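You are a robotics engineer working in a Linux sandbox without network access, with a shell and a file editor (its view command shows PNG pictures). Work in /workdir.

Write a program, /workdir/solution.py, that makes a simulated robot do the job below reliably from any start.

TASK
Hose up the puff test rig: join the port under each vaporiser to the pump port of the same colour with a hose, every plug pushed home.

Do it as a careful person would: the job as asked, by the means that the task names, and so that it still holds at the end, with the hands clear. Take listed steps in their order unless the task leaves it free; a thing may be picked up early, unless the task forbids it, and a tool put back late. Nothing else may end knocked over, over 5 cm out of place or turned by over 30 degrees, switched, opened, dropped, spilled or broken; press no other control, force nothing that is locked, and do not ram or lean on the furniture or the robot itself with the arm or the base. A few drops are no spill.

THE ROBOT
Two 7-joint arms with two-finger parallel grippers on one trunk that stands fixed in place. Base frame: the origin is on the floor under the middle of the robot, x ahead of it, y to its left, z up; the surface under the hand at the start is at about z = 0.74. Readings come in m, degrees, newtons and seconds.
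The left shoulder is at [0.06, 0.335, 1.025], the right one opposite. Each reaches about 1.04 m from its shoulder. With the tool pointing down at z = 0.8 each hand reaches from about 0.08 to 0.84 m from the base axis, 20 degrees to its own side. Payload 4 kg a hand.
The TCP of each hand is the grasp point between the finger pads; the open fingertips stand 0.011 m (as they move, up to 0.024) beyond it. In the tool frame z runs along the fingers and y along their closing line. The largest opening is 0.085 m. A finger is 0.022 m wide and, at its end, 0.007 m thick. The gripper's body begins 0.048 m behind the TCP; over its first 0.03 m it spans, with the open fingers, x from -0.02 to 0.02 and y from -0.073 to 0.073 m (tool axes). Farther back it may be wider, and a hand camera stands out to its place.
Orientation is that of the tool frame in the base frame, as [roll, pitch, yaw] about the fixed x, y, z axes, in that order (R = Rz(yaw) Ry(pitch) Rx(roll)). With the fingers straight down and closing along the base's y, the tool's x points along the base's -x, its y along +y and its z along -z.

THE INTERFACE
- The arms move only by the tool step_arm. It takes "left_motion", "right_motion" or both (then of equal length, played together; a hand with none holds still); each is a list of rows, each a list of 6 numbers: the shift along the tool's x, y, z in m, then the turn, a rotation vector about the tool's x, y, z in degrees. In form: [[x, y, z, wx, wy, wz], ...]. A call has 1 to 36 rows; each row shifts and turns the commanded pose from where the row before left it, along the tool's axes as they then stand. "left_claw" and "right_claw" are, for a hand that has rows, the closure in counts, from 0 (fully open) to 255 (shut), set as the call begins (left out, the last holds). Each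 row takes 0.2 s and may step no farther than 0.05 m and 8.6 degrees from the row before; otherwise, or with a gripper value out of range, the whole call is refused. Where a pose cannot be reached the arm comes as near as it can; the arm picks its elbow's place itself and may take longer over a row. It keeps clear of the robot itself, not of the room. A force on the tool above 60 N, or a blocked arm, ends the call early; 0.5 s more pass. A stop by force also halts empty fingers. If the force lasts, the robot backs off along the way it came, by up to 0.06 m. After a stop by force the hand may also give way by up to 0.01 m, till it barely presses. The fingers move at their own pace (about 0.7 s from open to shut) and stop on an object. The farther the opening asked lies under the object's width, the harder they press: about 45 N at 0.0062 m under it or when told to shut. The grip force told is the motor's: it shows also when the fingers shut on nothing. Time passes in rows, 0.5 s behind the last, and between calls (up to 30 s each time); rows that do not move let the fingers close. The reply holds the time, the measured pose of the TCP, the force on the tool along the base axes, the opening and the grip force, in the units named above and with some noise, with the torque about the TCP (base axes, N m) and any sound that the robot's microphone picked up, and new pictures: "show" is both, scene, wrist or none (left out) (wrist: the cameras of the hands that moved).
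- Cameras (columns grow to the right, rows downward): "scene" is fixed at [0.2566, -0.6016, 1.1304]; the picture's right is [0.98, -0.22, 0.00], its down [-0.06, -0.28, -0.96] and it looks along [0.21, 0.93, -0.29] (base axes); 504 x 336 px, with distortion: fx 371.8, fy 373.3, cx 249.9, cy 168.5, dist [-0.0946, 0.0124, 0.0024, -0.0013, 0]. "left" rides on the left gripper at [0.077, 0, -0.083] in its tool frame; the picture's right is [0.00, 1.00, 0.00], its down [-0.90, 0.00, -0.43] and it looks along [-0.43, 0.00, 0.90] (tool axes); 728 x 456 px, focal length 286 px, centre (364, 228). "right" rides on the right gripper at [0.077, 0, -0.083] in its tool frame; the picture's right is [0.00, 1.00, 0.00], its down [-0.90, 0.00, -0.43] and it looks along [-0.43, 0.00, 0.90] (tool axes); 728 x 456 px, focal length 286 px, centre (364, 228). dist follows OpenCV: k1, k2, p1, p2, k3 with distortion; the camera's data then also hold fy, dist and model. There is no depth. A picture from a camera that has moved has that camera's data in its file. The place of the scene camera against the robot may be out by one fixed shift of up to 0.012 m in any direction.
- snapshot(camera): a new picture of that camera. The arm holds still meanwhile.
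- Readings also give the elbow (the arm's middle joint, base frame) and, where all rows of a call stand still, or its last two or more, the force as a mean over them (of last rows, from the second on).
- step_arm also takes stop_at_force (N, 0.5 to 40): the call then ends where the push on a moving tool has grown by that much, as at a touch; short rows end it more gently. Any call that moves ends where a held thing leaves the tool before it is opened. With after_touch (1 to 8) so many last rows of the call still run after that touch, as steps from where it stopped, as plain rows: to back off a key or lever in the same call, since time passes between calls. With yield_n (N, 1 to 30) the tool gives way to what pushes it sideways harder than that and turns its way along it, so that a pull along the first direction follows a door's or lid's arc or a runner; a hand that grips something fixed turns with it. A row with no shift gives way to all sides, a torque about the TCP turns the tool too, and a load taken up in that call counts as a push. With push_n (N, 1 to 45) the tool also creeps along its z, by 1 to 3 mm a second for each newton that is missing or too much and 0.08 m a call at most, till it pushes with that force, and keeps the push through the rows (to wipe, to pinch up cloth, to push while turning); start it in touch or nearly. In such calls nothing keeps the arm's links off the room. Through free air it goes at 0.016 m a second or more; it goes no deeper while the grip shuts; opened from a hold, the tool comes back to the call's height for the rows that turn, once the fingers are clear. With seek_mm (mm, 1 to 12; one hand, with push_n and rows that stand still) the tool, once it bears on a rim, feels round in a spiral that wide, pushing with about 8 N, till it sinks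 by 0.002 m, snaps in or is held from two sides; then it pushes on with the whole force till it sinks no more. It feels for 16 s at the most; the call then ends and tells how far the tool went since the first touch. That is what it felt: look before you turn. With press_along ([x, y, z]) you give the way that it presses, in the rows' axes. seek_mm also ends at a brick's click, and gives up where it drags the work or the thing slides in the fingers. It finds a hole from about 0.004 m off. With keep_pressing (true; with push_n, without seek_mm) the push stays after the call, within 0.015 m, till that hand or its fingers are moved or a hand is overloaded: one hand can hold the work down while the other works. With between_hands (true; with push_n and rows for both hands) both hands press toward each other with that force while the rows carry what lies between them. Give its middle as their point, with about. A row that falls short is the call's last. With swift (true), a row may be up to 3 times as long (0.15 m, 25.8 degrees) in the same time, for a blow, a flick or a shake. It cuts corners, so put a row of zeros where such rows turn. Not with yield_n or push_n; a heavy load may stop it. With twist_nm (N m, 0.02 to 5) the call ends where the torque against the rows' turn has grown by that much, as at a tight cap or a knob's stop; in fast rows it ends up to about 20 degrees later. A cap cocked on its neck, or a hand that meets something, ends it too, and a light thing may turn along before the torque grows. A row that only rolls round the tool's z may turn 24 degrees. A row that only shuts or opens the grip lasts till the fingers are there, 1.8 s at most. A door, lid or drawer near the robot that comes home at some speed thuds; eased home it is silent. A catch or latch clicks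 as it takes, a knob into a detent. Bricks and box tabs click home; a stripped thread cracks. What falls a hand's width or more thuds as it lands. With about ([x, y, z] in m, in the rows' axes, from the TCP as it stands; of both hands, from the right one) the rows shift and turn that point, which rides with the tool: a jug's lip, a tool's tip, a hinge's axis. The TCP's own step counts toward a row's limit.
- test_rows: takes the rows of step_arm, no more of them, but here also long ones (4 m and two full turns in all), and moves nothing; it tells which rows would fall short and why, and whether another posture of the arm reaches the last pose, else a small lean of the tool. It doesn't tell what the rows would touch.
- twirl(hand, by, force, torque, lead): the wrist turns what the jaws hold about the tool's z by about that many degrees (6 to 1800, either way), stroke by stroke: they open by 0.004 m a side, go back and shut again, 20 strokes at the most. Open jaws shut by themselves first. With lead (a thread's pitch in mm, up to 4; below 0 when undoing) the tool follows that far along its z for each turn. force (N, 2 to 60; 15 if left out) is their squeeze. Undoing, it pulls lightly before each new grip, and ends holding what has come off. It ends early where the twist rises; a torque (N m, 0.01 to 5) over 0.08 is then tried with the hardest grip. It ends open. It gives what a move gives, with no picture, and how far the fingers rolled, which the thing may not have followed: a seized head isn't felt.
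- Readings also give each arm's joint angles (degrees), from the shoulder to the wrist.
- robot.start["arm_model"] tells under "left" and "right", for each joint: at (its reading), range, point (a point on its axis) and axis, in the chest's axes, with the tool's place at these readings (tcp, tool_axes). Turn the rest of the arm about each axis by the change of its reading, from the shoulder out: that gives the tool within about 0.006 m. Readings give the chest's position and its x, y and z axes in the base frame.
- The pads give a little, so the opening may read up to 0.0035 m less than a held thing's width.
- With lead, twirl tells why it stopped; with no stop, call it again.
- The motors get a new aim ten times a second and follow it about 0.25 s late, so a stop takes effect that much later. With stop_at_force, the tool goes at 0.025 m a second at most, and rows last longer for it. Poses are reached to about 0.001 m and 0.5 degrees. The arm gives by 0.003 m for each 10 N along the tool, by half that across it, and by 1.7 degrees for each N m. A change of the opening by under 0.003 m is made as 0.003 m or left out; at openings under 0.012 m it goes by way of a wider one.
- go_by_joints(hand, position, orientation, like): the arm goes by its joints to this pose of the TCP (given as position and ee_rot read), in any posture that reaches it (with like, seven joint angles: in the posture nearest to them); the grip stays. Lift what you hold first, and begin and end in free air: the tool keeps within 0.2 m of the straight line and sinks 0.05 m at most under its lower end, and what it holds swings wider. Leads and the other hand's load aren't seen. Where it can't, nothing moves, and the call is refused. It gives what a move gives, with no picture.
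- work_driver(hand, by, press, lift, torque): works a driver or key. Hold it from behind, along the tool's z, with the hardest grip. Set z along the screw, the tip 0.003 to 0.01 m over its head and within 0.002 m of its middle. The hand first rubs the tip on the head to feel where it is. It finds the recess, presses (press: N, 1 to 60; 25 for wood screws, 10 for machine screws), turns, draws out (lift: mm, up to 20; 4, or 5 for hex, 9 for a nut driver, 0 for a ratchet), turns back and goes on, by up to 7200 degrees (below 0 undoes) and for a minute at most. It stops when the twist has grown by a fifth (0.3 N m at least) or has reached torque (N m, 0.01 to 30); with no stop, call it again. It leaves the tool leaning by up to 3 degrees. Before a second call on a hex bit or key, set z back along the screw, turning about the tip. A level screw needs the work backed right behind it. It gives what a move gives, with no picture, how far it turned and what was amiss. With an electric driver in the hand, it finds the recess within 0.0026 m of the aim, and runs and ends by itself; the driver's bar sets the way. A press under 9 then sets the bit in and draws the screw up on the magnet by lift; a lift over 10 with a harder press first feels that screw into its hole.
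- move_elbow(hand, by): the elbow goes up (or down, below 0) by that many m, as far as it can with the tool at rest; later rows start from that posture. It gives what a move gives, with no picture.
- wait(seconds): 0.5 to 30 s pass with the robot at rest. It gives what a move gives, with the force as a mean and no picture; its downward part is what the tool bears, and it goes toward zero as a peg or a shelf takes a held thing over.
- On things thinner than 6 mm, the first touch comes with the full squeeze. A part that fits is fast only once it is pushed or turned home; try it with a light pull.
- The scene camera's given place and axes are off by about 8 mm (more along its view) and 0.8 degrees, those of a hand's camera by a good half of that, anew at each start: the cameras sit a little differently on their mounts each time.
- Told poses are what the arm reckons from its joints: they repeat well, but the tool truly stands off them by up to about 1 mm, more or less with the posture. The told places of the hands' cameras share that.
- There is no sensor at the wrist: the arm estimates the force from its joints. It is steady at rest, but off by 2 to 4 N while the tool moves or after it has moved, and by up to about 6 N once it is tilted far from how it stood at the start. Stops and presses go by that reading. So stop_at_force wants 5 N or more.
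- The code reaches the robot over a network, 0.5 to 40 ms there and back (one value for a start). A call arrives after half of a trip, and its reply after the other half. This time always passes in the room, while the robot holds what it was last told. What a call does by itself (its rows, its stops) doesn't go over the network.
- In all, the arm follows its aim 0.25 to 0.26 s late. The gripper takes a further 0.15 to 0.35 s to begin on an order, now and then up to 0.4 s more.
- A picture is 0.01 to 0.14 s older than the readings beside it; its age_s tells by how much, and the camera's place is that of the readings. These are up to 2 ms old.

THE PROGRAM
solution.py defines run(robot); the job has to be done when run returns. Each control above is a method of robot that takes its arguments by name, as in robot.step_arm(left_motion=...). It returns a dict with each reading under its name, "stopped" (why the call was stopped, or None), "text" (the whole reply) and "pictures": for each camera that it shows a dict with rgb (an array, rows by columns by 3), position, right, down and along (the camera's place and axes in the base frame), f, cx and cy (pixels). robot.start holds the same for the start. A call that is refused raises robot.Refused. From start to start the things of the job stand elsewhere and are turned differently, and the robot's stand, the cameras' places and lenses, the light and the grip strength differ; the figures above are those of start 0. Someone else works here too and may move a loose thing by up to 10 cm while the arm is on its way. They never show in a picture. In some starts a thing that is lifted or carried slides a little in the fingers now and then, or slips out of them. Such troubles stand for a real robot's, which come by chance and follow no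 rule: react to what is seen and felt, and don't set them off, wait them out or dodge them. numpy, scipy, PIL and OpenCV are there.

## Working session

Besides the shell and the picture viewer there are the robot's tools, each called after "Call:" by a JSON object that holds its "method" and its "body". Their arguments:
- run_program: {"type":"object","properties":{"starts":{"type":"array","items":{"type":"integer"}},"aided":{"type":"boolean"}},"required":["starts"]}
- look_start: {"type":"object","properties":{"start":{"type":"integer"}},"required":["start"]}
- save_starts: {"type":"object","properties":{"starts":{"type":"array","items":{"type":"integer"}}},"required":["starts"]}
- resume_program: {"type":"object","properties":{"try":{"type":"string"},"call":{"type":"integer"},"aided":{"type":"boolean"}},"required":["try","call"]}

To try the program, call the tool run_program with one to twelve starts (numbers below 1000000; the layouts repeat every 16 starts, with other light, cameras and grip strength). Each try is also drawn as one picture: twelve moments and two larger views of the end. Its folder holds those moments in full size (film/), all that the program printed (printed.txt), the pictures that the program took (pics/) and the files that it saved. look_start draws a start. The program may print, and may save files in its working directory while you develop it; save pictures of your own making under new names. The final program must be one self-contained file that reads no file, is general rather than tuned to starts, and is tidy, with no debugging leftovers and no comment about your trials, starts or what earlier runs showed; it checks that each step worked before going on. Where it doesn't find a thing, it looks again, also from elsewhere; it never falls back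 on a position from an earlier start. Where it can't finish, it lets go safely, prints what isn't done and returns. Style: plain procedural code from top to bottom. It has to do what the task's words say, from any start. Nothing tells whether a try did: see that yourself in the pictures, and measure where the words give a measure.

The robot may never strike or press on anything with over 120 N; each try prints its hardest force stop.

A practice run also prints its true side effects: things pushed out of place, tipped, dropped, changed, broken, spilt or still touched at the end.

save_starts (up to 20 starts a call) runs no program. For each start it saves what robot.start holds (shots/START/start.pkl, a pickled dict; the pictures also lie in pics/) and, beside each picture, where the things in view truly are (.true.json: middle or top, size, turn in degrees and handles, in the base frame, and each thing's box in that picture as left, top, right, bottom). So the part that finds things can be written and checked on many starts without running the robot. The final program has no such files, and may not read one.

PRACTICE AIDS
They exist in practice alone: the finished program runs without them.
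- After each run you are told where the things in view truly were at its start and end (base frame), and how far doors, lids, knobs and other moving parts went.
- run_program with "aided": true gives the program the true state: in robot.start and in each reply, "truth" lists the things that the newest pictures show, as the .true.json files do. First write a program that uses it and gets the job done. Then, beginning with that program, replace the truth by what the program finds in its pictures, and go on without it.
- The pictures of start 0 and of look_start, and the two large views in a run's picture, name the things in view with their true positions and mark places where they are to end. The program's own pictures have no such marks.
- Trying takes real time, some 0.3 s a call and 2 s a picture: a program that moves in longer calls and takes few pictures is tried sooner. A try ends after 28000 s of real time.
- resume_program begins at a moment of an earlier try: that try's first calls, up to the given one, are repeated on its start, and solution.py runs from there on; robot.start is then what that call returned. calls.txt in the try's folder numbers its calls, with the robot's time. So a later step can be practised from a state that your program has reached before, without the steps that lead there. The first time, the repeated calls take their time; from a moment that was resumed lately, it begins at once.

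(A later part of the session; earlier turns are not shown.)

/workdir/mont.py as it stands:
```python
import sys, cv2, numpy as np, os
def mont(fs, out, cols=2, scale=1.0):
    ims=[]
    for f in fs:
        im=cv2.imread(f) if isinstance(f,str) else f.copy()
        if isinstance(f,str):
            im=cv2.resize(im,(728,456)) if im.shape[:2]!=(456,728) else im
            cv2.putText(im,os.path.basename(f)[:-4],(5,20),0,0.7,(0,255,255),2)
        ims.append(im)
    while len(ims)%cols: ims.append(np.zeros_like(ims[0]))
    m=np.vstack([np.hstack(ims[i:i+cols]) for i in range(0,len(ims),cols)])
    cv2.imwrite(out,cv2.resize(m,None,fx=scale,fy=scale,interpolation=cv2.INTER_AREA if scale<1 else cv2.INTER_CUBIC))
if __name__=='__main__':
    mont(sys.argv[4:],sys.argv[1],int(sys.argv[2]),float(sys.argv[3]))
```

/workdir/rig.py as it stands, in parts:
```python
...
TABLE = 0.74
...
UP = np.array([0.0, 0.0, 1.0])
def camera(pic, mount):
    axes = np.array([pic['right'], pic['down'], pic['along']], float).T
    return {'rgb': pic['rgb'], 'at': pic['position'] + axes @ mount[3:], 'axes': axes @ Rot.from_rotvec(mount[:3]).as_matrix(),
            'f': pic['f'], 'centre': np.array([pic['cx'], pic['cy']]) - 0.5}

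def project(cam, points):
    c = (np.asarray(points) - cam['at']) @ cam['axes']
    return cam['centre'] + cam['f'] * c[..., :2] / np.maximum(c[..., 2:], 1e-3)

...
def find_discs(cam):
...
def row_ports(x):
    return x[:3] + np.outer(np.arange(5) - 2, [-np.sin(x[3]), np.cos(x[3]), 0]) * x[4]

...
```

Call:
{"method": "run_program", "body": {"starts": [0,3,4,7,9,11,12,13,14,15], "aided": true}}

```text
start 0: the program ran to its end; ended at 39 s after 11 calls; force stops 0; side effects: none; picture: runs/006_start0/film.png
truly, at the start (base frame, m): silicone hose middle [0.352, 0.159, 0.743]; hose plug middle [0.359, 0.376, 0.746], turned -74.0 degrees; hose plug middle [0.345, -0.058, 0.746], turned 117.0 degrees; silicone hose middle [0.397, 0.236, 0.743]; hose plug middle [0.424, 0.451, 0.746], turned 38.0 degrees; hose plug middle [0.372, 0.021, 0.746], turned -164.0 degrees; silicone hose middle [0.442, 0.143, 0.743]; hose plug middle [0.466, 0.36, 0.746], turned -125.0 degrees; hose plug middle [0.405, -0.07, 0.746], turned 45.0 degrees; silicone hose middle [0.483, 0.24, 0.743]; hose plug middle [0.511, 0.456, 0.746], turned -81.0 degrees; hose plug middle [0.455, 0.024, 0.746], turned 110.0 degrees; silicone hose middle [0.548, 0.134, 0.743]; hose plug middle [0.531, 0.351, 0.746], turned -69.0 degrees; hose plug middle [0.565, -0.083, 0.746], turned 118.0 degrees; red tape gun middle [0.508, 0.589, 0.769], turned 10.0 degrees
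truly, at the end (base frame, m): silicone hose middle [0.352, 0.159, 0.743]; hose plug middle [0.359, 0.376, 0.746], turned -74.0 degrees; hose plug middle [0.345, -0.058, 0.746], turned 117.0 degrees; silicone hose middle [0.397, 0.236, 0.743]; hose plug middle [0.424, 0.451, 0.746], turned 38.0 degrees; hose plug middle [0.372, 0.021, 0.746], turned -164.0 degrees; silicone hose middle [0.442, 0.143, 0.743]; hose plug middle [0.466, 0.36, 0.746], turned -125.0 degrees; hose plug middle [0.405, -0.07, 0.746], turned 45.0 degrees; silicone hose middle [0.483, 0.24, 0.743]; hose plug middle [0.511, 0.456, 0.746], turned -81.0 degrees; hose plug middle [0.455, 0.024, 0.746], turned 110.0 degrees; silicone hose middle [0.548, 0.134, 0.743]; hose plug middle [0.531, 0.351, 0.746], turned -69.0 degrees; hose plug middle [0.565, -0.083, 0.746], turned 118.0 degrees; red tape gun middle [0.508, 0.589, 0.769], turned 10.0 degrees
left 27 0.3 [ 0.5875  0.2929  0.7842 -0.0021  0.0356]
right 27 0.17 [ 0.5891  0.0478  0.7858 -0.0022  0.0358]

start 3: the program ran to its end; ended at 25 s after 11 calls; force stops 0; side effects: none; picture: runs/006_start3/film.png
truly, at the start (base frame, m): silicone hose middle [0.379, -0.029, 0.743]; hose plug middle [0.376, 0.189, 0.746], turned -74.0 degrees; hose plug middle [0.382, -0.246, 0.746], turned 114.0 degrees; silicone hose middle [0.406, 0.01, 0.743]; hose plug middle [0.45, 0.221, 0.746], turned -126.0 degrees; hose plug middle [0.399, -0.207, 0.746], turned 118.0 degrees; silicone hose middle [0.503, -0.05, 0.744]; hose plug middle [0.493, 0.163, 0.747], turned 103.0 degrees; hose plug middle [0.457, -0.26, 0.747], turned -110.0 degrees; silicone hose middle [0.599, 0.009, 0.743]; hose plug middle [0.596, 0.226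, 0.746], turned -73.0 degrees; hose plug middle [0.602, -0.209, 0.746], turned 114.0 degrees; silicone hose middle [0.549, -0.054, 0.743]; hose plug middle [0.539, 0.163, 0.746], turned -67.0 degrees; hose plug middle [0.559, -0.271, 0.746], turned 122.0 degrees; red tape gun middle [0.558, 0.389, 0.769], turned 10.0 degrees
truly, at the end (base frame, m): silicone hose middle [0.379, -0.029, 0.743]; hose plug middle [0.376, 0.189, 0.746], turned -74.0 degrees; hose plug middle [0.382, -0.246, 0.746], turned 114.0 degrees; silicone hose middle [0.406, 0.01, 0.743]; hose plug middle [0.45, 0.221, 0.746], turned -126.0 degrees; hose plug middle [0.399, -0.207, 0.746], turned 118.0 degrees; silicone hose middle [0.503, -0.05, 0.744]; hose plug middle [0.493, 0.163, 0.747], turned 103.0 degrees; hose plug middle [0.457, -0.26, 0.747], turned -110.0 degrees; silicone hose middle [0.599, 0.009, 0.743]; hose plug middle [0.596, 0.226, 0.746], turned -73.0 degrees; hose plug middle [0.602, -0.209, 0.746], turned 114.0 degrees; silicone hose middle [0.549, -0.054, 0.743]; hose plug middle [0.539, 0.163, 0.746], turned -67.0 degrees; hose plug middle [0.559, -0.271, 0.746], turned 122.0 degrees; red tape gun middle [0.558, 0.389, 0.769], turned 10.0 degrees
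left 29 0.97 [ 0.6396  0.092   0.7803 -0.0179  0.0362]
right 28 0.33 [ 0.6394  0.0951  0.7853 -0.0029  0.0364]

start 4: the program ran to its end; ended at 26 s after 11 calls; force stops 0; side effects: none; picture: runs/006_start4/film.png
truly, at the start (base frame, m): silicone hose middle [0.384, 0.087, 0.743]; hose plug middle [0.384, 0.304, 0.746], turned -73.0 degrees; hose plug middle [0.384, -0.131, 0.746], turned 114.0 degrees; silicone hose middle [0.445, 0.094, 0.743]; hose plug middle [0.435, 0.306, 0.746], turned -173.0 degrees; hose plug middle [0.501, -0.115, 0.746], turned 127.0 degrees; silicone hose middle [0.458, 0.024, 0.747]; hose plug middle [0.476, 0.242, 0.746], turned -2.0 degrees; hose plug middle [0.444, -0.194, 0.747], turned -4.0 degrees; silicone hose middle [0.537, 0.146, 0.743]; hose plug middle [0.559, 0.363, 0.746], turned -75.0 degrees; hose plug middle [0.515, -0.07, 0.746], turned 117.0 degrees; silicone hose middle [0.595, 0.042, 0.743]; hose plug middle [0.588, 0.26, 0.746], turned -71.0 degrees; hose plug middle [0.602, -0.175, 0.746], turned 116.0 degrees
truly, at the end (base frame, m): silicone hose middle [0.384, 0.087, 0.743]; hose plug middle [0.384, 0.304, 0.746], turned -73.0 degrees; hose plug middle [0.384, -0.131, 0.746], turned 114.0 degrees; silicone hose middle [0.445, 0.094, 0.743]; hose plug middle [0.435, 0.306, 0.746], turned -173.0 degrees; hose plug middle [0.501, -0.115, 0.746], turned 127.0 degrees; silicone hose middle [0.458, 0.024, 0.747]; hose plug middle [0.476, 0.242, 0.746], turned -2.0 degrees; hose plug middle [0.444, -0.194, 0.747], turned -4.0 degrees; silicone hose middle [0.537, 0.146, 0.743]; hose plug middle [0.559, 0.363, 0.746], turned -75.0 degrees; hose plug middle [0.515, -0.07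, 0.746], turned 117.0 degrees; silicone hose middle [0.595, 0.042, 0.743]; hose plug middle [0.588, 0.26, 0.746], turned -71.0 degrees; hose plug middle [0.602, -0.175, 0.746], turned 116.0 degrees; red tape gun middle [0.558, 0.489, 0.769], turned 10.0 degrees
left 27 0.26 [ 0.6387  0.1911  0.7854 -0.0047  0.0362]
right 27 0.17 [ 0.6381 -0.0518  0.7857 -0.001   0.036 ]

start 7: the program ran to its end; ended at 27 s after 11 calls; force stops 0; side effects: none; picture: runs/006_start7/film.png
truly, at the start (base frame, m): silicone hose middle [0.394, 0.097, 0.743]; hose plug middle [0.381, 0.314, 0.746], turned -70.0 degrees; hose plug middle [0.406, -0.121, 0.746], turned 117.0 degrees; silicone hose middle [0.452, 0.136, 0.743]; hose plug middle [0.451, 0.353, 0.746], turned -73.0 degrees; hose plug middle [0.454, -0.082, 0.746], turned 114.0 degrees; silicone hose middle [0.484, 0.04, 0.743]; hose plug middle [0.487, 0.258, 0.746], turned -74.0 degrees; hose plug middle [0.48, -0.177, 0.746], turned 113.0 degrees; silicone hose middle [0.572, 0.128, 0.743]; hose plug middle [0.541, 0.344, 0.746], turned -44.0 degrees; hose plug middle [0.603, -0.087, 0.746], turned 126.0 degrees; silicone hose middle [0.559, 0.057, 0.743]; hose plug middle [0.542, 0.274, 0.746], turned -156.0 degrees; hose plug middle [0.577, -0.16, 0.746], turned 127.0 degrees; red tape gun middle [0.558, 0.489, 0.769], turned 10.0 degrees
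truly, at the end (base frame, m): silicone hose middle [0.394, 0.097, 0.743]; hose plug middle [0.381, 0.314, 0.746], turned -70.0 degrees; hose plug middle [0.406, -0.121, 0.746], turned 117.0 degrees; silicone hose middle [0.452, 0.136, 0.743]; hose plug middle [0.451, 0.353, 0.746], turned -73.0 degrees; hose plug middle [0.454, -0.082, 0.746], turned 114.0 degrees; silicone hose middle [0.484, 0.04, 0.743]; hose plug middle [0.487, 0.258, 0.746], turned -74.0 degrees; hose plug middle [0.48, -0.177, 0.746], turned 113.0 degrees; silicone hose middle [0.572, 0.128, 0.743]; hose plug middle [0.541, 0.344, 0.746], turned -44.0 degrees; hose plug middle [0.603, -0.087, 0.746], turned 126.0 degrees; silicone hose middle [0.559, 0.057, 0.743]; hose plug middle [0.542, 0.274, 0.746], turned -156.0 degrees; hose plug middle [0.577, -0.16, 0.746], turned 127.0 degrees; red tape gun middle [0.558, 0.489, 0.769], turned 10.0 degrees
left 27 0.29 [0.6392 0.1928 0.7841 0.015  0.0364]
right 27 0.17 [ 0.6387 -0.0517  0.7857  0.0028  0.0359]

start 9: the program ran to its end; ended at 25 s after 11 calls; force stops 0; side effects: none; picture: runs/006_start9/film.png
truly, at the start (base frame, m): silicone hose middle [0.397, 0.076, 0.743]; hose plug middle [0.408, 0.293, 0.746], turned -77.0 degrees; hose plug middle [0.386, -0.141, 0.746], turned 108.0 degrees; silicone hose middle [0.451, 0.125, 0.743]; hose plug middle [0.483, 0.339, 0.746], turned 24.0 degrees; hose plug middle [0.42, -0.089, 0.746], turned -173.0 degrees; silicone hose middle [0.463, 0.041, 0.747]; hose plug middle [0.508, 0.254, 0.748], turned -9.0 degrees; hose plug middle [0.449, -0.175, 0.746], turned 2.0 degrees; silicone hose middle [0.518, 0.088, 0.743]; hose plug middle [0.518, 0.306, 0.746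], turned -40.0 degrees; hose plug middle [0.518, -0.129, 0.746], turned 100.0 degrees; silicone hose middle [0.584, 0.104, 0.743]; hose plug middle [0.592, 0.321, 0.746], turned -75.0 degrees; hose plug middle [0.577, -0.114, 0.746], turned 112.0 degrees
truly, at the end (base frame, m): silicone hose middle [0.397, 0.076, 0.743]; hose plug middle [0.408, 0.293, 0.746], turned -77.0 degrees; hose plug middle [0.386, -0.141, 0.746], turned 108.0 degrees; silicone hose middle [0.451, 0.125, 0.743]; hose plug middle [0.483, 0.339, 0.746], turned 24.0 degrees; hose plug middle [0.42, -0.089, 0.746], turned -173.0 degrees; silicone hose middle [0.463, 0.041, 0.747]; hose plug middle [0.508, 0.254, 0.748], turned -9.0 degrees; hose plug middle [0.449, -0.175, 0.746], turned 2.0 degrees; silicone hose middle [0.518, 0.088, 0.743]; hose plug middle [0.518, 0.306, 0.746], turned -40.0 degrees; hose plug middle [0.518, -0.129, 0.746], turned 100.0 degrees; silicone hose middle [0.584, 0.104, 0.743]; hose plug middle [0.592, 0.321, 0.746], turned -75.0 degrees; hose plug middle [0.577, -0.114, 0.746], turned 112.0 degrees; red tape gun middle [0.558, 0.489, 0.769], turned 10.0 degrees
left 28 0.16 [ 0.6389  0.1913  0.784  -0.0013  0.0361]
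right 26 0.15 [ 0.6385 -0.052   0.7857 -0.0016  0.0361]

start 11: the program ran to its end; ended at 26 s after 11 calls; force stops 0; side effects: none; picture: runs/006_start11/film.png
truly, at the start (base frame, m): silicone hose middle [0.398, 0.093, 0.743]; hose plug middle [0.398, 0.31, 0.746], turned -73.0 degrees; hose plug middle [0.399, -0.125, 0.746], turned 114.0 degrees; silicone hose middle [0.438, 0.087, 0.743]; hose plug middle [0.441, 0.304, 0.746], turned -74.0 degrees; hose plug middle [0.434, -0.131, 0.746], turned 113.0 degrees; silicone hose middle [0.471, 0.064, 0.743]; hose plug middle [0.473, 0.281, 0.746], turned -74.0 degrees; hose plug middle [0.469, -0.154, 0.746], turned 113.0 degrees; silicone hose middle [0.559, 0.119, 0.743]; hose plug middle [0.533, 0.331, 0.746], turned 116.0 degrees; hose plug middle [0.578, -0.092, 0.746], turned -12.0 degrees; silicone hose middle [0.577, 0.053, 0.745]; hose plug middle [0.59, 0.27, 0.746], turned -104.0 degrees; hose plug middle [0.54, -0.161, 0.746], turned 141.0 degrees
truly, at the end (base frame, m): silicone hose middle [0.398, 0.093, 0.743]; hose plug middle [0.398, 0.31, 0.746], turned -73.0 degrees; hose plug middle [0.399, -0.125, 0.746], turned 114.0 degrees; silicone hose middle [0.438, 0.087, 0.743]; hose plug middle [0.441, 0.304, 0.746], turned -74.0 degrees; hose plug middle [0.434, -0.131, 0.746], turned 113.0 degrees; silicone hose middle [0.471, 0.064, 0.743]; hose plug middle [0.473, 0.281, 0.746], turned -74.0 degrees; hose plug middle [0.469, -0.154, 0.746], turned 113.0 degrees; silicone hose middle [0.559, 0.119, 0.743]; hose plug middle [0.533, 0.331, 0.746], turned 116.0 degrees; hose plug middle [0.578, -0.092, 0.746], turned -12.0 degrees; silicone hose middle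 [0.577, 0.053, 0.745]; hose plug middle [0.59, 0.27, 0.746], turned -104.0 degrees; hose plug middle [0.54, -0.161, 0.746], turned 141.0 degrees; red tape gun middle [0.558, 0.489, 0.769], turned 10.0 degrees
left 27 0.12 [0.6394 0.192  0.7841 0.0008 0.036 ]
right 27 0.24 [ 6.393e-01 -5.290e-02  7.864e-01 -6.000e-04  3.630e-02]

start 12: the program ran to its end; ended at 26 s after 11 calls; force stops 0; side effects: none; picture: runs/006_start12/film.png
truly, at the start (base frame, m): silicone hose middle [0.353, -0.068, 0.743]; hose plug middle [0.352, 0.149, 0.746], turned -65.0 degrees; hose plug middle [0.354, -0.286, 0.746], turned 125.0 degrees; silicone hose middle [0.395, 0.036, 0.743]; hose plug middle [0.415, 0.252, 0.746], turned -70.0 degrees; hose plug middle [0.376, -0.181, 0.746], turned 120.0 degrees; silicone hose middle [0.478, 0.048, 0.745]; hose plug middle [0.525, 0.261, 0.746], turned -34.0 degrees; hose plug middle [0.43, -0.164, 0.747], turned -102.0 degrees; silicone hose middle [0.457, -0.064, 0.743]; hose plug middle [0.451, 0.142, 0.746], turned 153.0 degrees; hose plug middle [0.466, -0.271, 0.746], turned -21.0 degrees; silicone hose middle [0.528, -0.065, 0.743]; hose plug middle [0.511, 0.152, 0.746], turned -61.0 degrees; hose plug middle [0.545, -0.282, 0.746], turned 130.0 degrees; red tape gun middle [0.508, 0.389, 0.769], turned 10.0 degrees
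truly, at the end (base frame, m): silicone hose middle [0.353, -0.068, 0.743]; hose plug middle [0.352, 0.149, 0.746], turned -65.0 degrees; hose plug middle [0.354, -0.286, 0.746], turned 125.0 degrees; silicone hose middle [0.395, 0.036, 0.743]; hose plug middle [0.415, 0.252, 0.746], turned -70.0 degrees; hose plug middle [0.376, -0.181, 0.746], turned 120.0 degrees; silicone hose middle [0.478, 0.048, 0.745]; hose plug middle [0.525, 0.261, 0.746], turned -34.0 degrees; hose plug middle [0.43, -0.164, 0.747], turned -102.0 degrees; silicone hose middle [0.457, -0.064, 0.743]; hose plug middle [0.451, 0.142, 0.746], turned 153.0 degrees; hose plug middle [0.466, -0.271, 0.746], turned -21.0 degrees; silicone hose middle [0.528, -0.065, 0.743]; hose plug middle [0.511, 0.152, 0.746], turned -61.0 degrees; hose plug middle [0.545, -0.282, 0.746], turned 130.0 degrees; red tape gun middle [0.508, 0.389, 0.769], turned 10.0 degrees
left 28 0.16 [ 0.5891  0.0916  0.7852 -0.0012  0.0358]
right 26 0.11 [ 0.5889 -0.1526  0.7857 -0.0043  0.0359]

start 13: the program ran to its end; ended at 26 s after 11 calls; force stops 0; side effects: none; picture: runs/006_start13/film.png
truly, at the start (base frame, m): silicone hose middle [0.396, 0.014, 0.743]; hose plug middle [0.388, 0.232, 0.746], turned -71.0 degrees; hose plug middle [0.404, -0.203, 0.746], turned 116.0 degrees; silicone hose middle [0.441, 0.059, 0.743]; hose plug middle [0.439, 0.277, 0.746], turned -73.0 degrees; hose plug middle [0.444, -0.158, 0.746], turned 114.0 degrees; silicone hose middle [0.486, 0.078, 0.743]; hose plug middle [0.485, 0.295, 0.746], turned -73.0 degrees; hose plug middle [0.488, -0.14, 0.746], turned 114.0 degrees; silicone hose middle [0.583, 0.062, 0.743]; hose plug middle [0.597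, 0.274, 0.746], turned 151.0 degrees; hose plug middle [0.575, -0.151, 0.746], turned -96.0 degrees; silicone hose middle [0.55, 0.003, 0.745]; hose plug middle [0.623, 0.199, 0.747], turned 57.0 degrees; hose plug middle [0.525, -0.21, 0.746], turned -170.0 degrees; red tape gun middle [0.558, 0.439, 0.769], turned 10.0 degrees
truly, at the end (base frame, m): silicone hose middle [0.396, 0.014, 0.743]; hose plug middle [0.388, 0.232, 0.746], turned -71.0 degrees; hose plug middle [0.404, -0.203, 0.746], turned 116.0 degrees; silicone hose middle [0.441, 0.059, 0.743]; hose plug middle [0.439, 0.277, 0.746], turned -73.0 degrees; hose plug middle [0.444, -0.158, 0.746], turned 114.0 degrees; silicone hose middle [0.486, 0.078, 0.743]; hose plug middle [0.485, 0.295, 0.746], turned -73.0 degrees; hose plug middle [0.488, -0.14, 0.746], turned 114.0 degrees; silicone hose middle [0.583, 0.062, 0.743]; hose plug middle [0.597, 0.274, 0.746], turned 151.0 degrees; hose plug middle [0.575, -0.151, 0.746], turned -96.0 degrees; silicone hose middle [0.55, 0.003, 0.745]; hose plug middle [0.623, 0.199, 0.747], turned 57.0 degrees; hose plug middle [0.525, -0.21, 0.746], turned -170.0 degrees; red tape gun middle [0.558, 0.439, 0.769], turned 10.0 degrees
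left 27 0.24 [0.6382 0.1432 0.7846 0.0036 0.0361]
right 27 0.21 [ 0.6397 -0.1007  0.7853  0.0035  0.0361]

start 14: the program ran to its end; ended at 22 s after 11 calls; force stops 0; side effects: none; picture: runs/006_start14/film.png
truly, at the start (base frame, m): silicone hose middle [0.395, -0.034, 0.743]; hose plug middle [0.392, 0.183, 0.746], turned -73.0 degrees; hose plug middle [0.398, -0.252, 0.746], turned 114.0 degrees; silicone hose middle [0.434, 0.025, 0.743]; hose plug middle [0.435, 0.242, 0.746], turned -73.0 degrees; hose plug middle [0.434, -0.193, 0.746], turned 114.0 degrees; silicone hose middle [0.538, -0.067, 0.745]; hose plug middle [0.604, 0.14, 0.747], turned 72.0 degrees; hose plug middle [0.476, -0.276, 0.746], turned 118.0 degrees; silicone hose middle [0.586, 0.038, 0.743]; hose plug middle [0.576, 0.256, 0.746], turned -75.0 degrees; hose plug middle [0.596, -0.179, 0.746], turned 84.0 degrees; silicone hose middle [0.523, -0.048, 0.745]; hose plug middle [0.527, 0.165, 0.746], turned 171.0 degrees; hose plug middle [0.539, -0.263, 0.746], turned 174.0 degrees; red tape gun middle [0.558, 0.389, 0.769], turned 10.0 degrees
truly, at the end (base frame, m): silicone hose middle [0.395, -0.034, 0.743]; hose plug middle [0.392, 0.183, 0.746], turned -73.0 degrees; hose plug middle [0.398, -0.252, 0.746], turned 114.0 degrees; silicone hose middle [0.434, 0.025, 0.743]; hose plug middle [0.435, 0.242, 0.746], turned -73.0 degrees; hose plug middle [0.434, -0.193, 0.746], turned 114.0 degrees; silicone hose middle [0.538, -0.067, 0.745]; hose plug middle [0.604, 0.14, 0.747], turned 72.0 degrees; hose plug middle [0.476, -0.276, 0.746], turned 118.0 degrees; silicone hose middle [0.586, 0.038, 0.743]; hose plug middle [0.576,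 0.256, 0.746], turned -75.0 degrees; hose plug middle [0.596, -0.179, 0.746], turned 84.0 degrees; silicone hose middle [0.523, -0.048, 0.745]; hose plug middle [0.527, 0.165, 0.746], turned 171.0 degrees; hose plug middle [0.539, -0.263, 0.746], turned 174.0 degrees; red tape gun middle [0.558, 0.389, 0.769], turned 10.0 degrees
left 26 3.04 [ 0.6412  0.0897  0.7783 -0.0247  0.037 ]
right 27 1.06 [0.6428 0.0943 0.7861 0.0056 0.036 ]

start 15: the program ran to its end; ended at 27 s after 11 calls; force stops 0; side effects: none; picture: runs/006_start15/film.png
truly, at the start (base frame, m): silicone hose middle [0.4, -0.003, 0.743]; hose plug middle [0.407, 0.215, 0.746], turned -72.0 degrees; hose plug middle [0.393, -0.22, 0.746], turned 119.0 degrees; silicone hose middle [0.432, 0.065, 0.743]; hose plug middle [0.42, 0.282, 0.746], turned -99.0 degrees; hose plug middle [0.445, -0.152, 0.746], turned 125.0 degrees; silicone hose middle [0.46, -0.005, 0.743]; hose plug middle [0.434, 0.211, 0.747], turned 10.0 degrees; hose plug middle [0.463, -0.222, 0.746], turned 92.0 degrees; silicone hose middle [0.486, 0.061, 0.743]; hose plug middle [0.475, 0.278, 0.746], turned -130.0 degrees; hose plug middle [0.502, -0.156, 0.746], turned 114.0 degrees; silicone hose middle [0.608, 0.088, 0.743]; hose plug middle [0.638, 0.303, 0.746], turned -99.0 degrees; hose plug middle [0.576, -0.127, 0.746], turned 85.0 degrees
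truly, at the end (base frame, m): silicone hose middle [0.4, -0.003, 0.743]; hose plug middle [0.407, 0.215, 0.746], turned -72.0 degrees; hose plug middle [0.393, -0.22, 0.746], turned 119.0 degrees; silicone hose middle [0.432, 0.065, 0.743]; hose plug middle [0.42, 0.282, 0.746], turned -99.0 degrees; hose plug middle [0.445, -0.152, 0.746], turned 125.0 degrees; silicone hose middle [0.46, -0.005, 0.743]; hose plug middle [0.434, 0.211, 0.747], turned 10.0 degrees; hose plug middle [0.463, -0.222, 0.746], turned 92.0 degrees; silicone hose middle [0.486, 0.061, 0.743]; hose plug middle [0.475, 0.278, 0.746], turned -130.0 degrees; hose plug middle [0.502, -0.156, 0.746], turned 114.0 degrees; silicone hose middle [0.608, 0.088, 0.743]; hose plug middle [0.638, 0.303, 0.746], turned -99.0 degrees; hose plug middle [0.576, -0.127, 0.746], turned 85.0 degrees; red tape gun middle [0.558, 0.439, 0.769], turned 10.0 degrees
left 26 0.18 [0.6397 0.1411 0.7839 0.0015 0.0363]
right 27 0.12 [ 0.6391 -0.1023  0.7857  0.0024  0.036 ]
```

```bash
cd /workdir; cat > data.py <<'EOF'
from rig import *
import glob
def load(run):
    log=pickle.load(open(f'runs/{run}/log.pkl','rb'))
    m={h:[v for t,v in log if t=='mount'+h][0] for h in ('left','right')}
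    return log,m
RUNS=['006_start%d'%s for s in (0,4,7,9,11,12,13,15)]
EOF
cat > t4.py <<'EOF'
from data import *
from mont import mont
ims=[]
for run in ['006_start3','006_start14']:
    log,m=load(run)
    r=[r for t,r in log if t=='look'][0]
    cam=camera(r['pictures']['right'],np.zeros(6)); im=cam['rgb'][...,::-1].copy()
    for d in find_discs(cam): cv2.circle(im,tuple(d['pixel'].astype(int)),3,(0,255,255),1)
    ims.append(cv2.resize(im[150:330,200:700],None,fx=1.45,fy=1.45))
top=np.hstack(ims)
ims=[]
for run in ['006_start9','006_start12','006_start15','006_start7']:
    log,m=load(run)
    r=[r for t,r in log if t=='over'][0]
    c=(m['left'][6:9]+m['right'][6:9])/2
    xs=c[0]+0.02-np.arange(340)*0.001; ys=c[1]+0.362-np.arange(725)*0.001
    G=np.stack([*np.meshgrid(xs,ys,indexing='ij'),np.full((340,725),0.745)],-1)
    out=[]
    for h in ('left','right'):
        cam=camera(r['pictures'][h],m[h][:6]); uv=project(cam,G).astype(np.float32)
        out.append(cv2.remap(cam['rgb'][...,::-1].copy(),uv[...,0],uv[...,1],cv2.INTER_CUBIC))
    ims.append(np.hstack(out))
cv2.imwrite('v/a.png',np.vstack([top]+ims))
EOF
python3 t4.py
```

```text
(no output)
```

View /workdir/v/a.png

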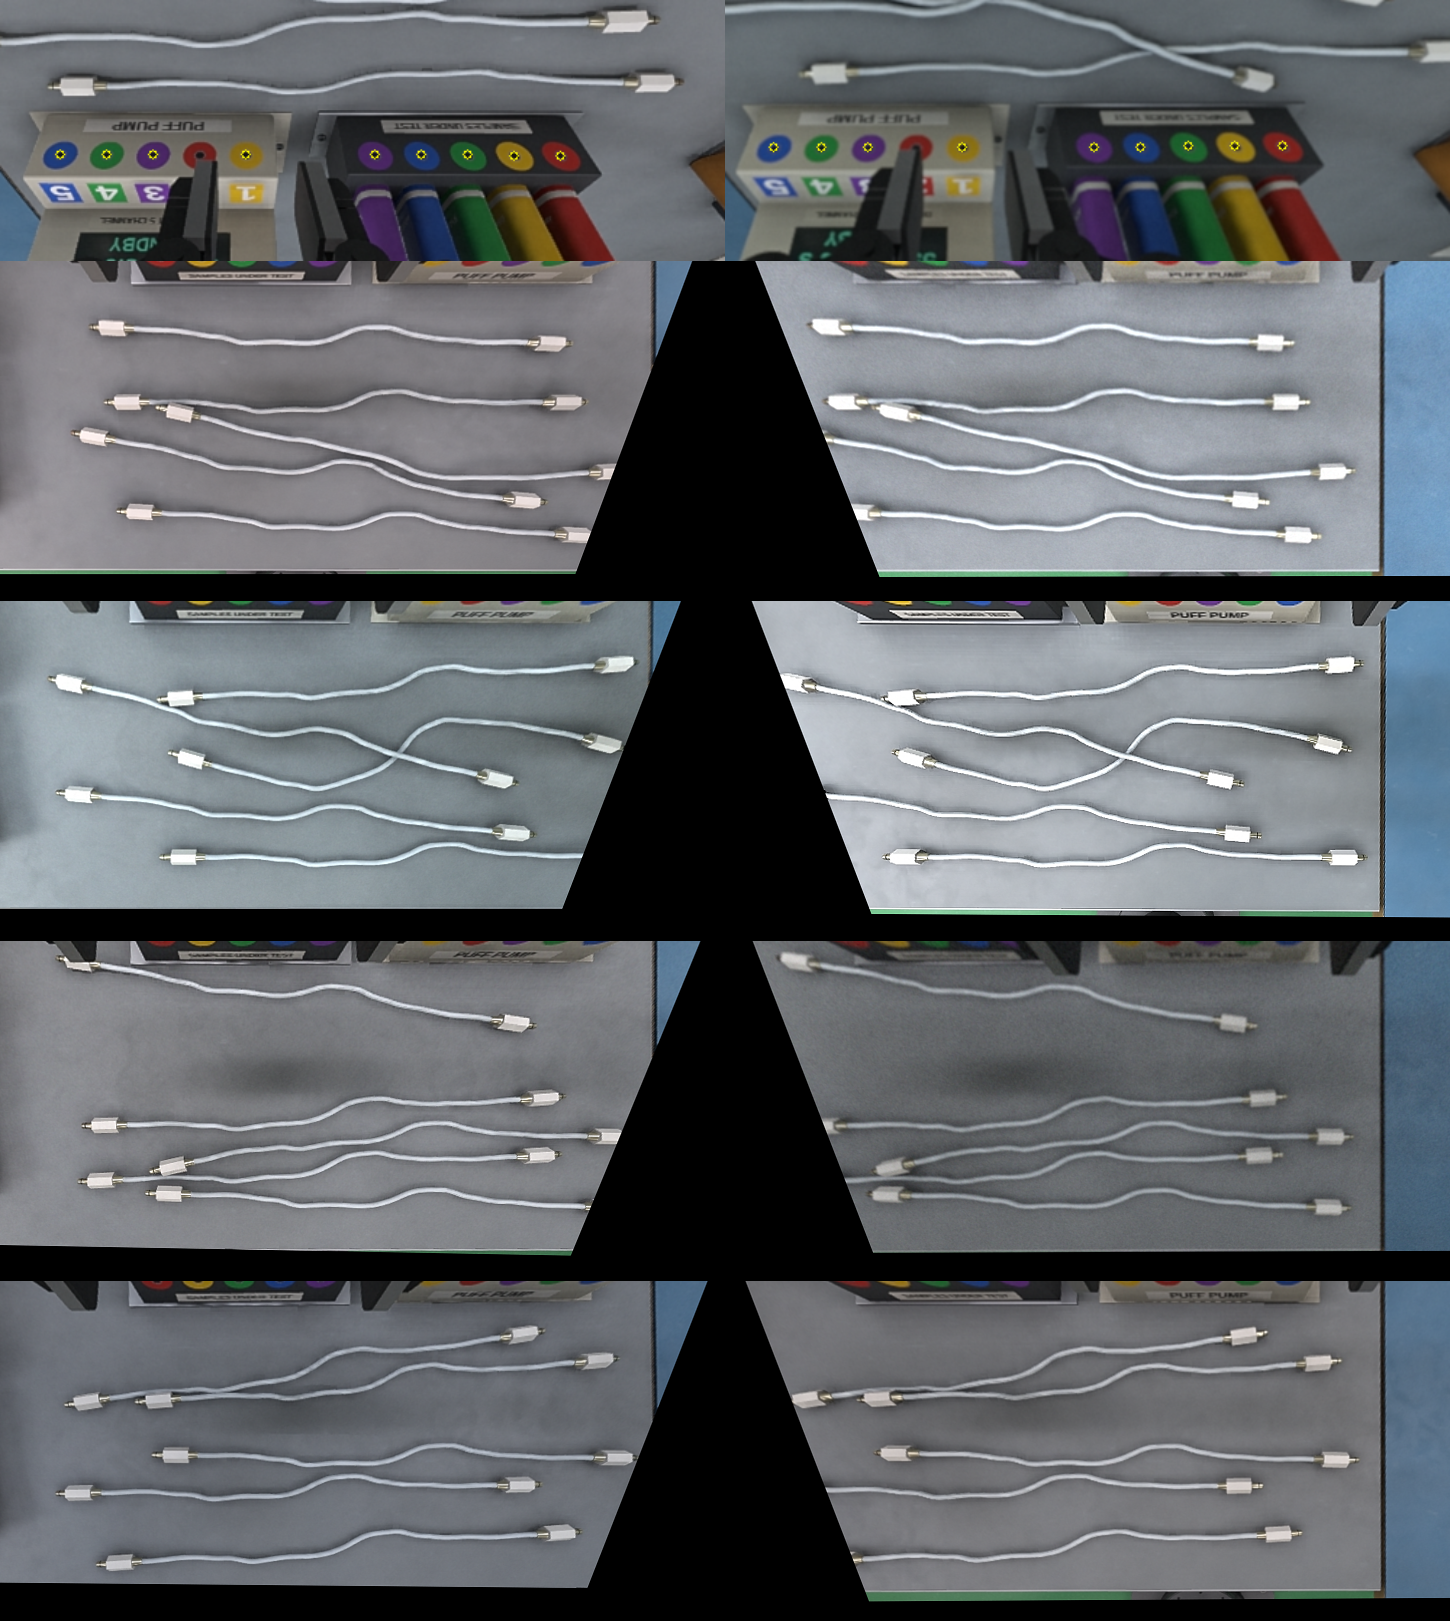

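```bash
cd /workdir; cat > t5.py <<'EOF'
from data import *
log,m=load('006_start0')
l2=pickle.load(open('runs/002_start0/log.pkl','rb'))
cam=camera(l2[6]['pictures']['right'],m['right'][:6])
ims=[]
for c,yaw in [((0.372,0.021),-92.7)]:
    d=np.array([np.cos(np.radians(yaw)),np.sin(np.radians(yaw)),0]); n=np.cross(UP,d)
    for z in (0.7465,0.753):
        s=(np.arange(700)-350)*1e-4; t=(np.arange(240)-120)*1e-4
        G=np.array([*c,z])+s[None,:,None]*d+t[:,None,None]*n
        uv=project(cam,G).astype(np.float32)
        im=cv2.remap(cam['rgb'][...,::-1].copy(),uv[...,0],uv[...,1],cv2.INTER_CUBIC)
        for k in range(0,700,10): im[:(14 if k%50==0 else 6),k]=(0,0,255) if k==350 else (0,255,255)
        for k in range(0,240,10): im[k,:(14 if (k-120)%50==0 else 6)]=(0,255,255)
        ims.append(im)
top=np.hstack(ims)
# rig wire frame
def box(im,cam,x0,x1,y0,y1,z0,z1,col):
    P=np.array([[x,y,z] for x in (x0,x1) for y in (y0,y1) for z in (z0,z1)]); uv=project(cam,P)*2+0.5
    for i in range(8):
        for j in range(i):
            if bin(i^j).count('1')==1: cv2.line(im,tuple(np.round(uv[i]).astype(int)),tuple(np.round(uv[j]).astype(int)),col,1)
ims=[]
log,m=load('006_start4')
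r=[r for t,r in log if t=='side'][0]; r2=[r for t,r in log if t=='over'][0]
for h,rr,crop in (('left',r,np.s_[200:800,0:700]),('right',r2,np.s_[312:912,756:1456])):
    cam=camera(rr['pictures'][h],m[h][:6]); im=cv2.resize(cam['rgb'][...,::-1],None,fx=2,fy=2,interpolation=cv2.INTER_CUBIC)
    for hh in ('left','right'):
        x,y=m[hh][6:8]
        box(im,cam,x,x+0.05,y-0.098,y+0.098,0.74,0.805,(0,255,255))
        box(im,cam,x+(0.012 if hh=='left' else 0.04),x+(0.04 if hh=='left' else 0.08),y-0.095,y+0.095,0.805,0.90 if hh=='left' else 0.87,(255,0,255))
    ims.append(im[crop])
cv2.imwrite('v/a.png',np.vstack([top,np.hstack(ims)]))
EOF
python3 t5.py
```

```text
(no output)
```

View /workdir/v/a.png

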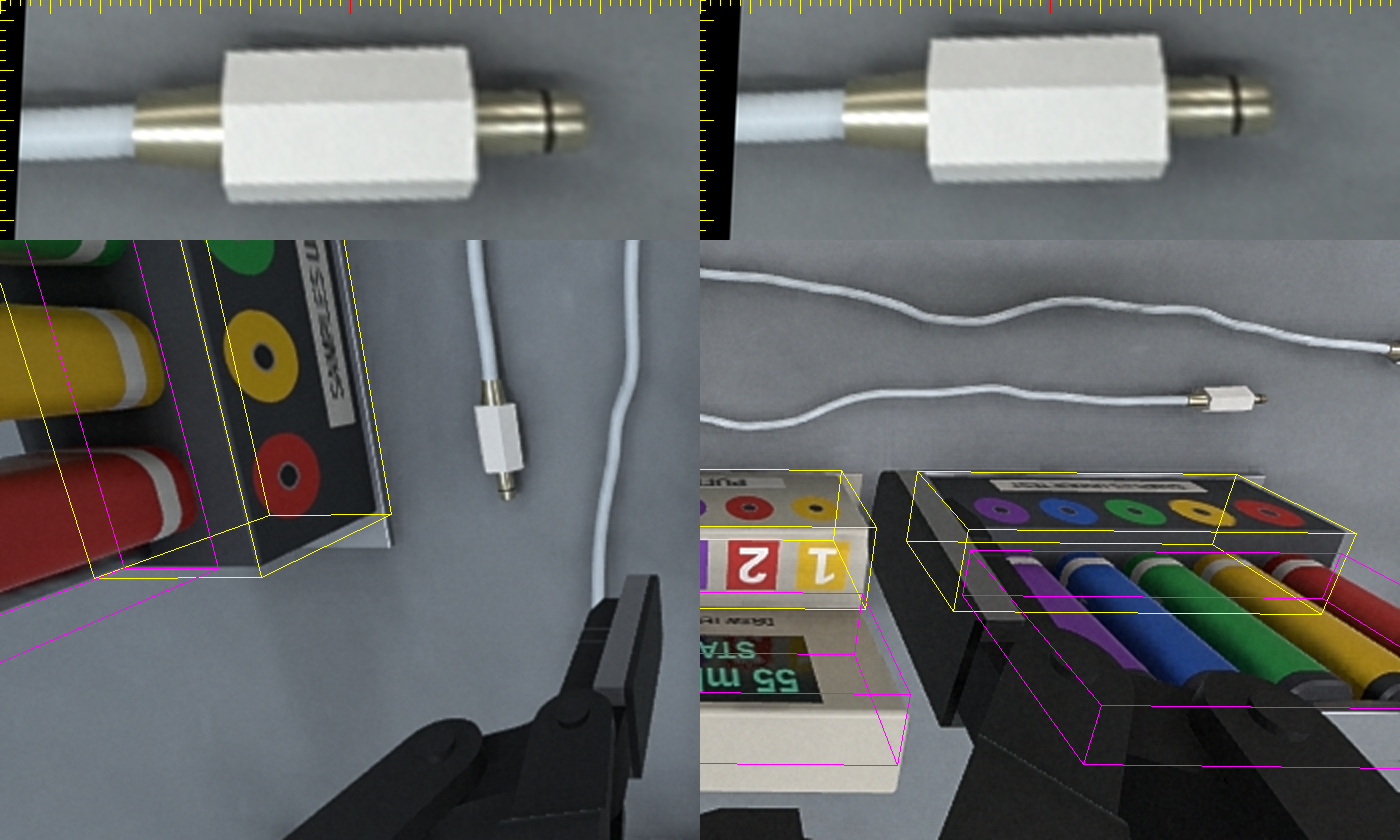

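```bash
cd /workdir; cat > see.py <<'EOF'
from rig import *
from scipy.ndimage import map_coordinates
from scipy.optimize import minimize
BODY, TIP, FERRULE = 0.024, 0.012, 0.009
FLATS, CORNERS = 0.013, 0.015
HOSE = 0.40
CELL = 0.001

def heading(yaw):
    yaw = np.radians(yaw)
    return np.stack([np.cos(yaw), np.sin(yaw), np.zeros_like(yaw)], -1)

def rig_boxes(rows):
    """The pump and the rack as (centre, axes, low corner, high corner)."""
    shapes = [((-0.003, -0.112, -0.045), (0.1, 0.112, -0.042)), ((0, -0.097, -0.045), (0.1, 0.097, 0.021)), ((0.013, -0.097, 0), (0.1, 0.097, 0.125))]
    return [(row['ports'].mean(0), Rot.from_euler('z', row['yaw'], degrees=True).as_matrix(), np.array(low), np.array(high)) for row in rows for low, high in shapes]

def sample(image, pixels):
    pixels = np.asarray(pixels)
    return map_coordinates(image, [pixels[..., 1].ravel(), pixels[..., 0].ravel()], order=1, mode='nearest').reshape(pixels.shape[:-1])

def at(view, name, points):
    return sample(view[name], (np.asarray(points)[..., :2] - view['origin']) / CELL)

def top_view(cam, boxes, centre, half):
    origin = np.asarray(centre[:2]) - half
    xs, ys = (origin[i] + np.arange(int(2 * half[i] / CELL)) * CELL for i in (0, 1))
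    level = TABLE + 0.004
    uv = project(cam, np.stack([*np.meshgrid(xs, ys), np.full((len(ys), len(xs)), level)], -1)).astype(np.float32)
    grey = cam['rgb'].astype(np.float32).mean(2)
    flat = cv2.remap(grey, uv[..., 0], uv[..., 1], cv2.INTER_LINEAR, borderMode=cv2.BORDER_REPLICATE)
    known = ((uv > 0) & (uv < grey.shape[::-1])).all(2).astype(np.uint8)
    for middle, axes, low, high in boxes:
        corners = middle + np.where(np.indices((2, 2, 2)).reshape(3, 8).T, high, low) @ axes.T
        rays = corners - cam['at']
        shadow = cam['at'] + rays * (level - cam['at'][2]) / np.minimum(rays[:, 2:], -0.02)
        shadow = np.vstack([shadow, corners])
        cv2.fillConvexPoly(known, cv2.convexHull(((shadow[:, :2] - origin) / CELL).astype(np.int32)), 0)
    usual = np.median(flat[known > 0]) if known.any() else 128.0
    small = cv2.resize(np.where(known & (flat > 0.5 * usual), flat, usual), None, fx=0.25, fy=0.25, interpolation=cv2.INTER_NEAREST)
    ground = cv2.GaussianBlur(cv2.medianBlur(small.astype(np.uint8), 15).astype(np.float32), (0, 0), 2)
    ground = cv2.resize(ground, flat.shape[::-1]) + 1
    light = np.where(known, np.maximum(cv2.GaussianBlur(flat, (0, 0), 0.8) / ground - 1, -0.1), 0).astype(np.float32)
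    return {'origin': origin, 'light': light, 'ground': ground, 'known': known.astype(np.float32), 'cam': cam, 'grey': cv2.GaussianBlur(grey, (0, 0), 0.6)}

def outline_score(view, x, gap):
    """How well the lit upper faces of a plug lying at x = (x, y, yaw) stand out from the table."""
    along, across = heading(x[2]), heading(x[2] + 90)
    section = [(-CORNERS / 2, FLATS / 2), (-CORNERS / 4, FLATS), (CORNERS / 4, FLATS), (CORNERS / 2, FLATS / 2)]
    corners = np.array([[x[0], x[1], TABLE + z] + s * BODY / 2 * along + t * across for s in (-1, 1) for t, z in section])
    hull = cv2.convexHull(project(view['cam'], corners).astype(np.float32))[:, 0].astype(float)
    sides = np.roll(hull, -1, 0) - hull
    lengths = np.linalg.norm(sides, axis=1) + 1e-9
    out = (sides / lengths[:, None]) @ [[0, -1], [1, 0]]
    points = hull[:, None] + sides[:, None] * np.linspace(0.1, 0.9, 7)[:, None]
    step = sample(view['grey'], points - gap * out[:, None]) - sample(view['grey'], points + gap * out[:, None])
    step = np.tanh(step / at(view, 'ground', x[:2]) / 0.3)
    return (step.mean(1) * lengths).sum() / lengths.sum()

def fit_plug(view, xy, yaw):
    scale = view['cam']['f'] / np.linalg.norm(view['cam']['at'] - [*xy, TABLE])
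    x, unit = np.array([*xy, yaw]), np.array([0.001, 0.001, 4])
    for gap in (max(2.0, 0.002 * scale), 1.3):
        best = minimize(lambda d: -outline_score(view, x + d * unit, gap), np.zeros(3), method='Nelder-Mead',
                        options={'initial_simplex': np.vstack([np.zeros(3), np.eye(3)]), 'xatol': 0.1, 'fatol': 0.01})
        x = x + best.x * unit
    centre = np.array([x[0], x[1], TABLE + FLATS / 2])
    tails = [max(at(view, 'light', centre + side * (0.021 * heading(x[2]) + np.outer(np.linspace(0.003, 0.02, 8), heading(x[2] + bend)))).clip(0, 0.3).mean()
                 for bend in (-16, -8, 0, 8, 16)) for side in (1, -1)]
    yaw = x[2] + (180 if tails[0] > tails[1] else 0)
    return {'at': centre, 'yaw': (yaw + 180) % 360 - 180, 'score': -best.fun, 'tail': max(tails), 'nose': min(tails)}

def find_plugs(view):
    white = np.clip(view['light'] / 0.2, 0, 1)
    half = cv2.resize(white, None, fx=0.5, fy=0.5, interpolation=cv2.INTER_AREA)
    yy, xx = np.mgrid[-11:12, -11:12] * 2 * CELL
    yaws = np.arange(0, 180, 15.0)
    fits = []
    for c, s, _ in heading(yaws):
        along, across = np.abs(xx * c + yy * s), np.abs(yy * c - xx * s)
        body = (along < BODY / 2) & (across < FLATS / 2)
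        around = (along < BODY / 2 + 0.008) & (across < 0.013) & ((across > 0.009) | ((along > BODY / 2 + 0.003) & (across > 0.004)))
        fits.append(cv2.filter2D(half, -1, (body / body.sum() - 0.7 * around / around.sum()).astype(np.float32)))
    best, turn = np.max(fits, 0), np.argmax(fits, 0)
    peaks = np.argwhere((best > 0.5) & (best == cv2.dilate(best, np.ones((7, 7)))))
    plugs = []
    for i, j in sorted(peaks, key=lambda p: -best[tuple(p)])[:25]:
        plug = fit_plug(view, view['origin'] + (2 * np.array([j, i]) + 0.5) * CELL, yaws[turn[i, j]])
        plug['blob'] = best[i, j]
        if all(np.linalg.norm(plug['at'] - other['at']) > 0.011 for other in plugs):
            plugs.append(plug)
    return plugs
EOF
cat >> data.py <<'EOF'
def rows_of(m):
    return [{'ports':row_ports(m[h][6:]),'yaw':np.degrees(m[h][9])} for h in m]
def truth_plugs(r):
    T=r['truth']; T=T['things'] if isinstance(T,dict) else T
    out=[]
    for i,t in enumerate(T):
        if t['name']=='hose plug':
            c=np.array(t['centre']); best=None
            for h in T:
                if h['name']=='silicone hose':
                    for k in h['corners']:
                        d=np.linalg.norm(c-k)
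                        if best is None or d<best[0]: best=(d,np.array(k),id(h))
            v=c-best[1]; v/=np.linalg.norm(v)
            out.append({'at':c-0.0015*v,'yaw':np.degrees(np.arctan2(v[1],v[0])),'hose':best[2]})
    return out
EOF
cat > t6.py <<'EOF'
from data import *
from see import *
E={};F=[]
for run in RUNS:
    log,m=load(run); rows=rows_of(m); boxes=rig_boxes(rows)
    c=(m['left'][6:9]+m['right'][6:9])/2
    for tag in ('over','side','cal'):
      for r in [r for t,r in log if t==tag]:
        tp=truth_plugs([r for t,r in log if t=='over'][0])
        for h in m:
            cam=camera(r['pictures'][h],m[h][:6])
            t0=time.time()
            view=top_view(cam,boxes,c-[0.16,0,0],np.array([0.2,0.42])); pl=find_plugs(view)
            for p in pl:
                q=min(tp,key=lambda q:np.linalg.norm(q['at']-p['at'])); d=p['at']-q['at']
                if np.linalg.norm(d)<0.008: E.setdefault(tag,[]).append([d@heading(q['yaw'])*1e3,d@heading(q['yaw']+90)*1e3,(p['yaw']-q['yaw']+180)%360-180,p['score'],p['blob'],p['tail'],p['nose']])
                elif tag!='cal' and p['score']>0.15: F.append((run,tag,h,p['at'].round(3).tolist(),*np.round([p['score'],p['blob'],p['tail'],p['nose']],2).tolist()))
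            if tag=='over':
                for q in tp:
                    if (q['at'][1]>c[1])==(h=='left') and not any(np.linalg.norm(q['at']-p['at'])<0.008 for p in pl): print('missed',run,h,q['at'])
print(time.time()-t0)
np.set_printoptions(precision=2,suppress=True,linewidth=200)
for k,v in E.items():
    print(k,len(v)); print(np.percentile(v,[0,3,50,97,100],axis=0))
print(len(F))
for f in sorted(F,key=lambda f:-f[4])[:10]: print(f)
EOF
python3 t6.py
```

```text
0.0739436149597168
over 140
[[  -4.45   -4.17 -165.18    0.46    0.51    0.11    0.  ]
 [  -1.69   -2.12   -4.21    0.6     0.82    0.26    0.  ]
 [   1.01    0.12    0.18    0.89    0.98    0.3     0.02]
 [   6.46    2.45    5.87    0.97    1.      0.3     0.16]
 [   7.6     3.42  171.11    0.99    1.      0.3     0.2 ]]
side 75
[[  -2.2    -4.11 -156.62    0.41    0.52    0.09    0.  ]
 [  -1.09   -2.65   -2.17    0.52    0.77    0.23    0.  ]
 [   0.5     0.07    0.36    0.94    0.99    0.3     0.03]
 [   2.49    1.75    3.3     0.98    1.      0.3     0.19]
 [   3.09    2.05  156.83    0.99    1.      0.3     0.19]]
cal 236
[[  -5.81   -5.78 -167.91    0.14    0.53    0.      0.  ]
 [  -1.2    -1.99   -4.44    0.34    0.79    0.06    0.  ]
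 [   0.89    0.27    0.42    0.84    0.97    0.3     0.02]
 [   7.24    2.08   10.92    0.98    1.      0.3     0.18]
 [   7.92    3.34  179.87    0.99    1.      0.3     0.22]]
110
('006_start15', 'over', 'left', [0.464, -0.229, 0.746], 0.79, 0.89, 0.3, 0.0)
('006_start11', 'over', 'right', [0.44, 0.312, 0.746], 0.73, 0.99, 0.3, 0.0)
('006_start7', 'over', 'right', [0.55, 0.184, 0.746], 0.71, 0.66, 0.3, 0.08)
('006_start11', 'over', 'right', [0.581, -0.023, 0.746], 0.63, 0.66, 0.3, 0.05)
('006_start4', 'over', 'left', [0.459, 0.009, 0.746], 0.62, 0.5, 0.29, 0.25)
('006_start4', 'over', 'right', [0.459, 0.035, 0.746], 0.61, 0.6, 0.28, 0.26)
('006_start4', 'over', 'left', [0.458, 0.029, 0.746], 0.6, 0.62, 0.3, 0.24)
('006_start7', 'over', 'left', [0.547, 0.234, 0.746], 0.57, 0.66, 0.3, 0.28)
('006_start9', 'over', 'right', [0.461, 0.066, 0.746], 0.57, 0.56, 0.3, 0.19)
('006_start4', 'over', 'left', [0.461, -0.003, 0.746], 0.55, 0.54, 0.16, 0.0)
```

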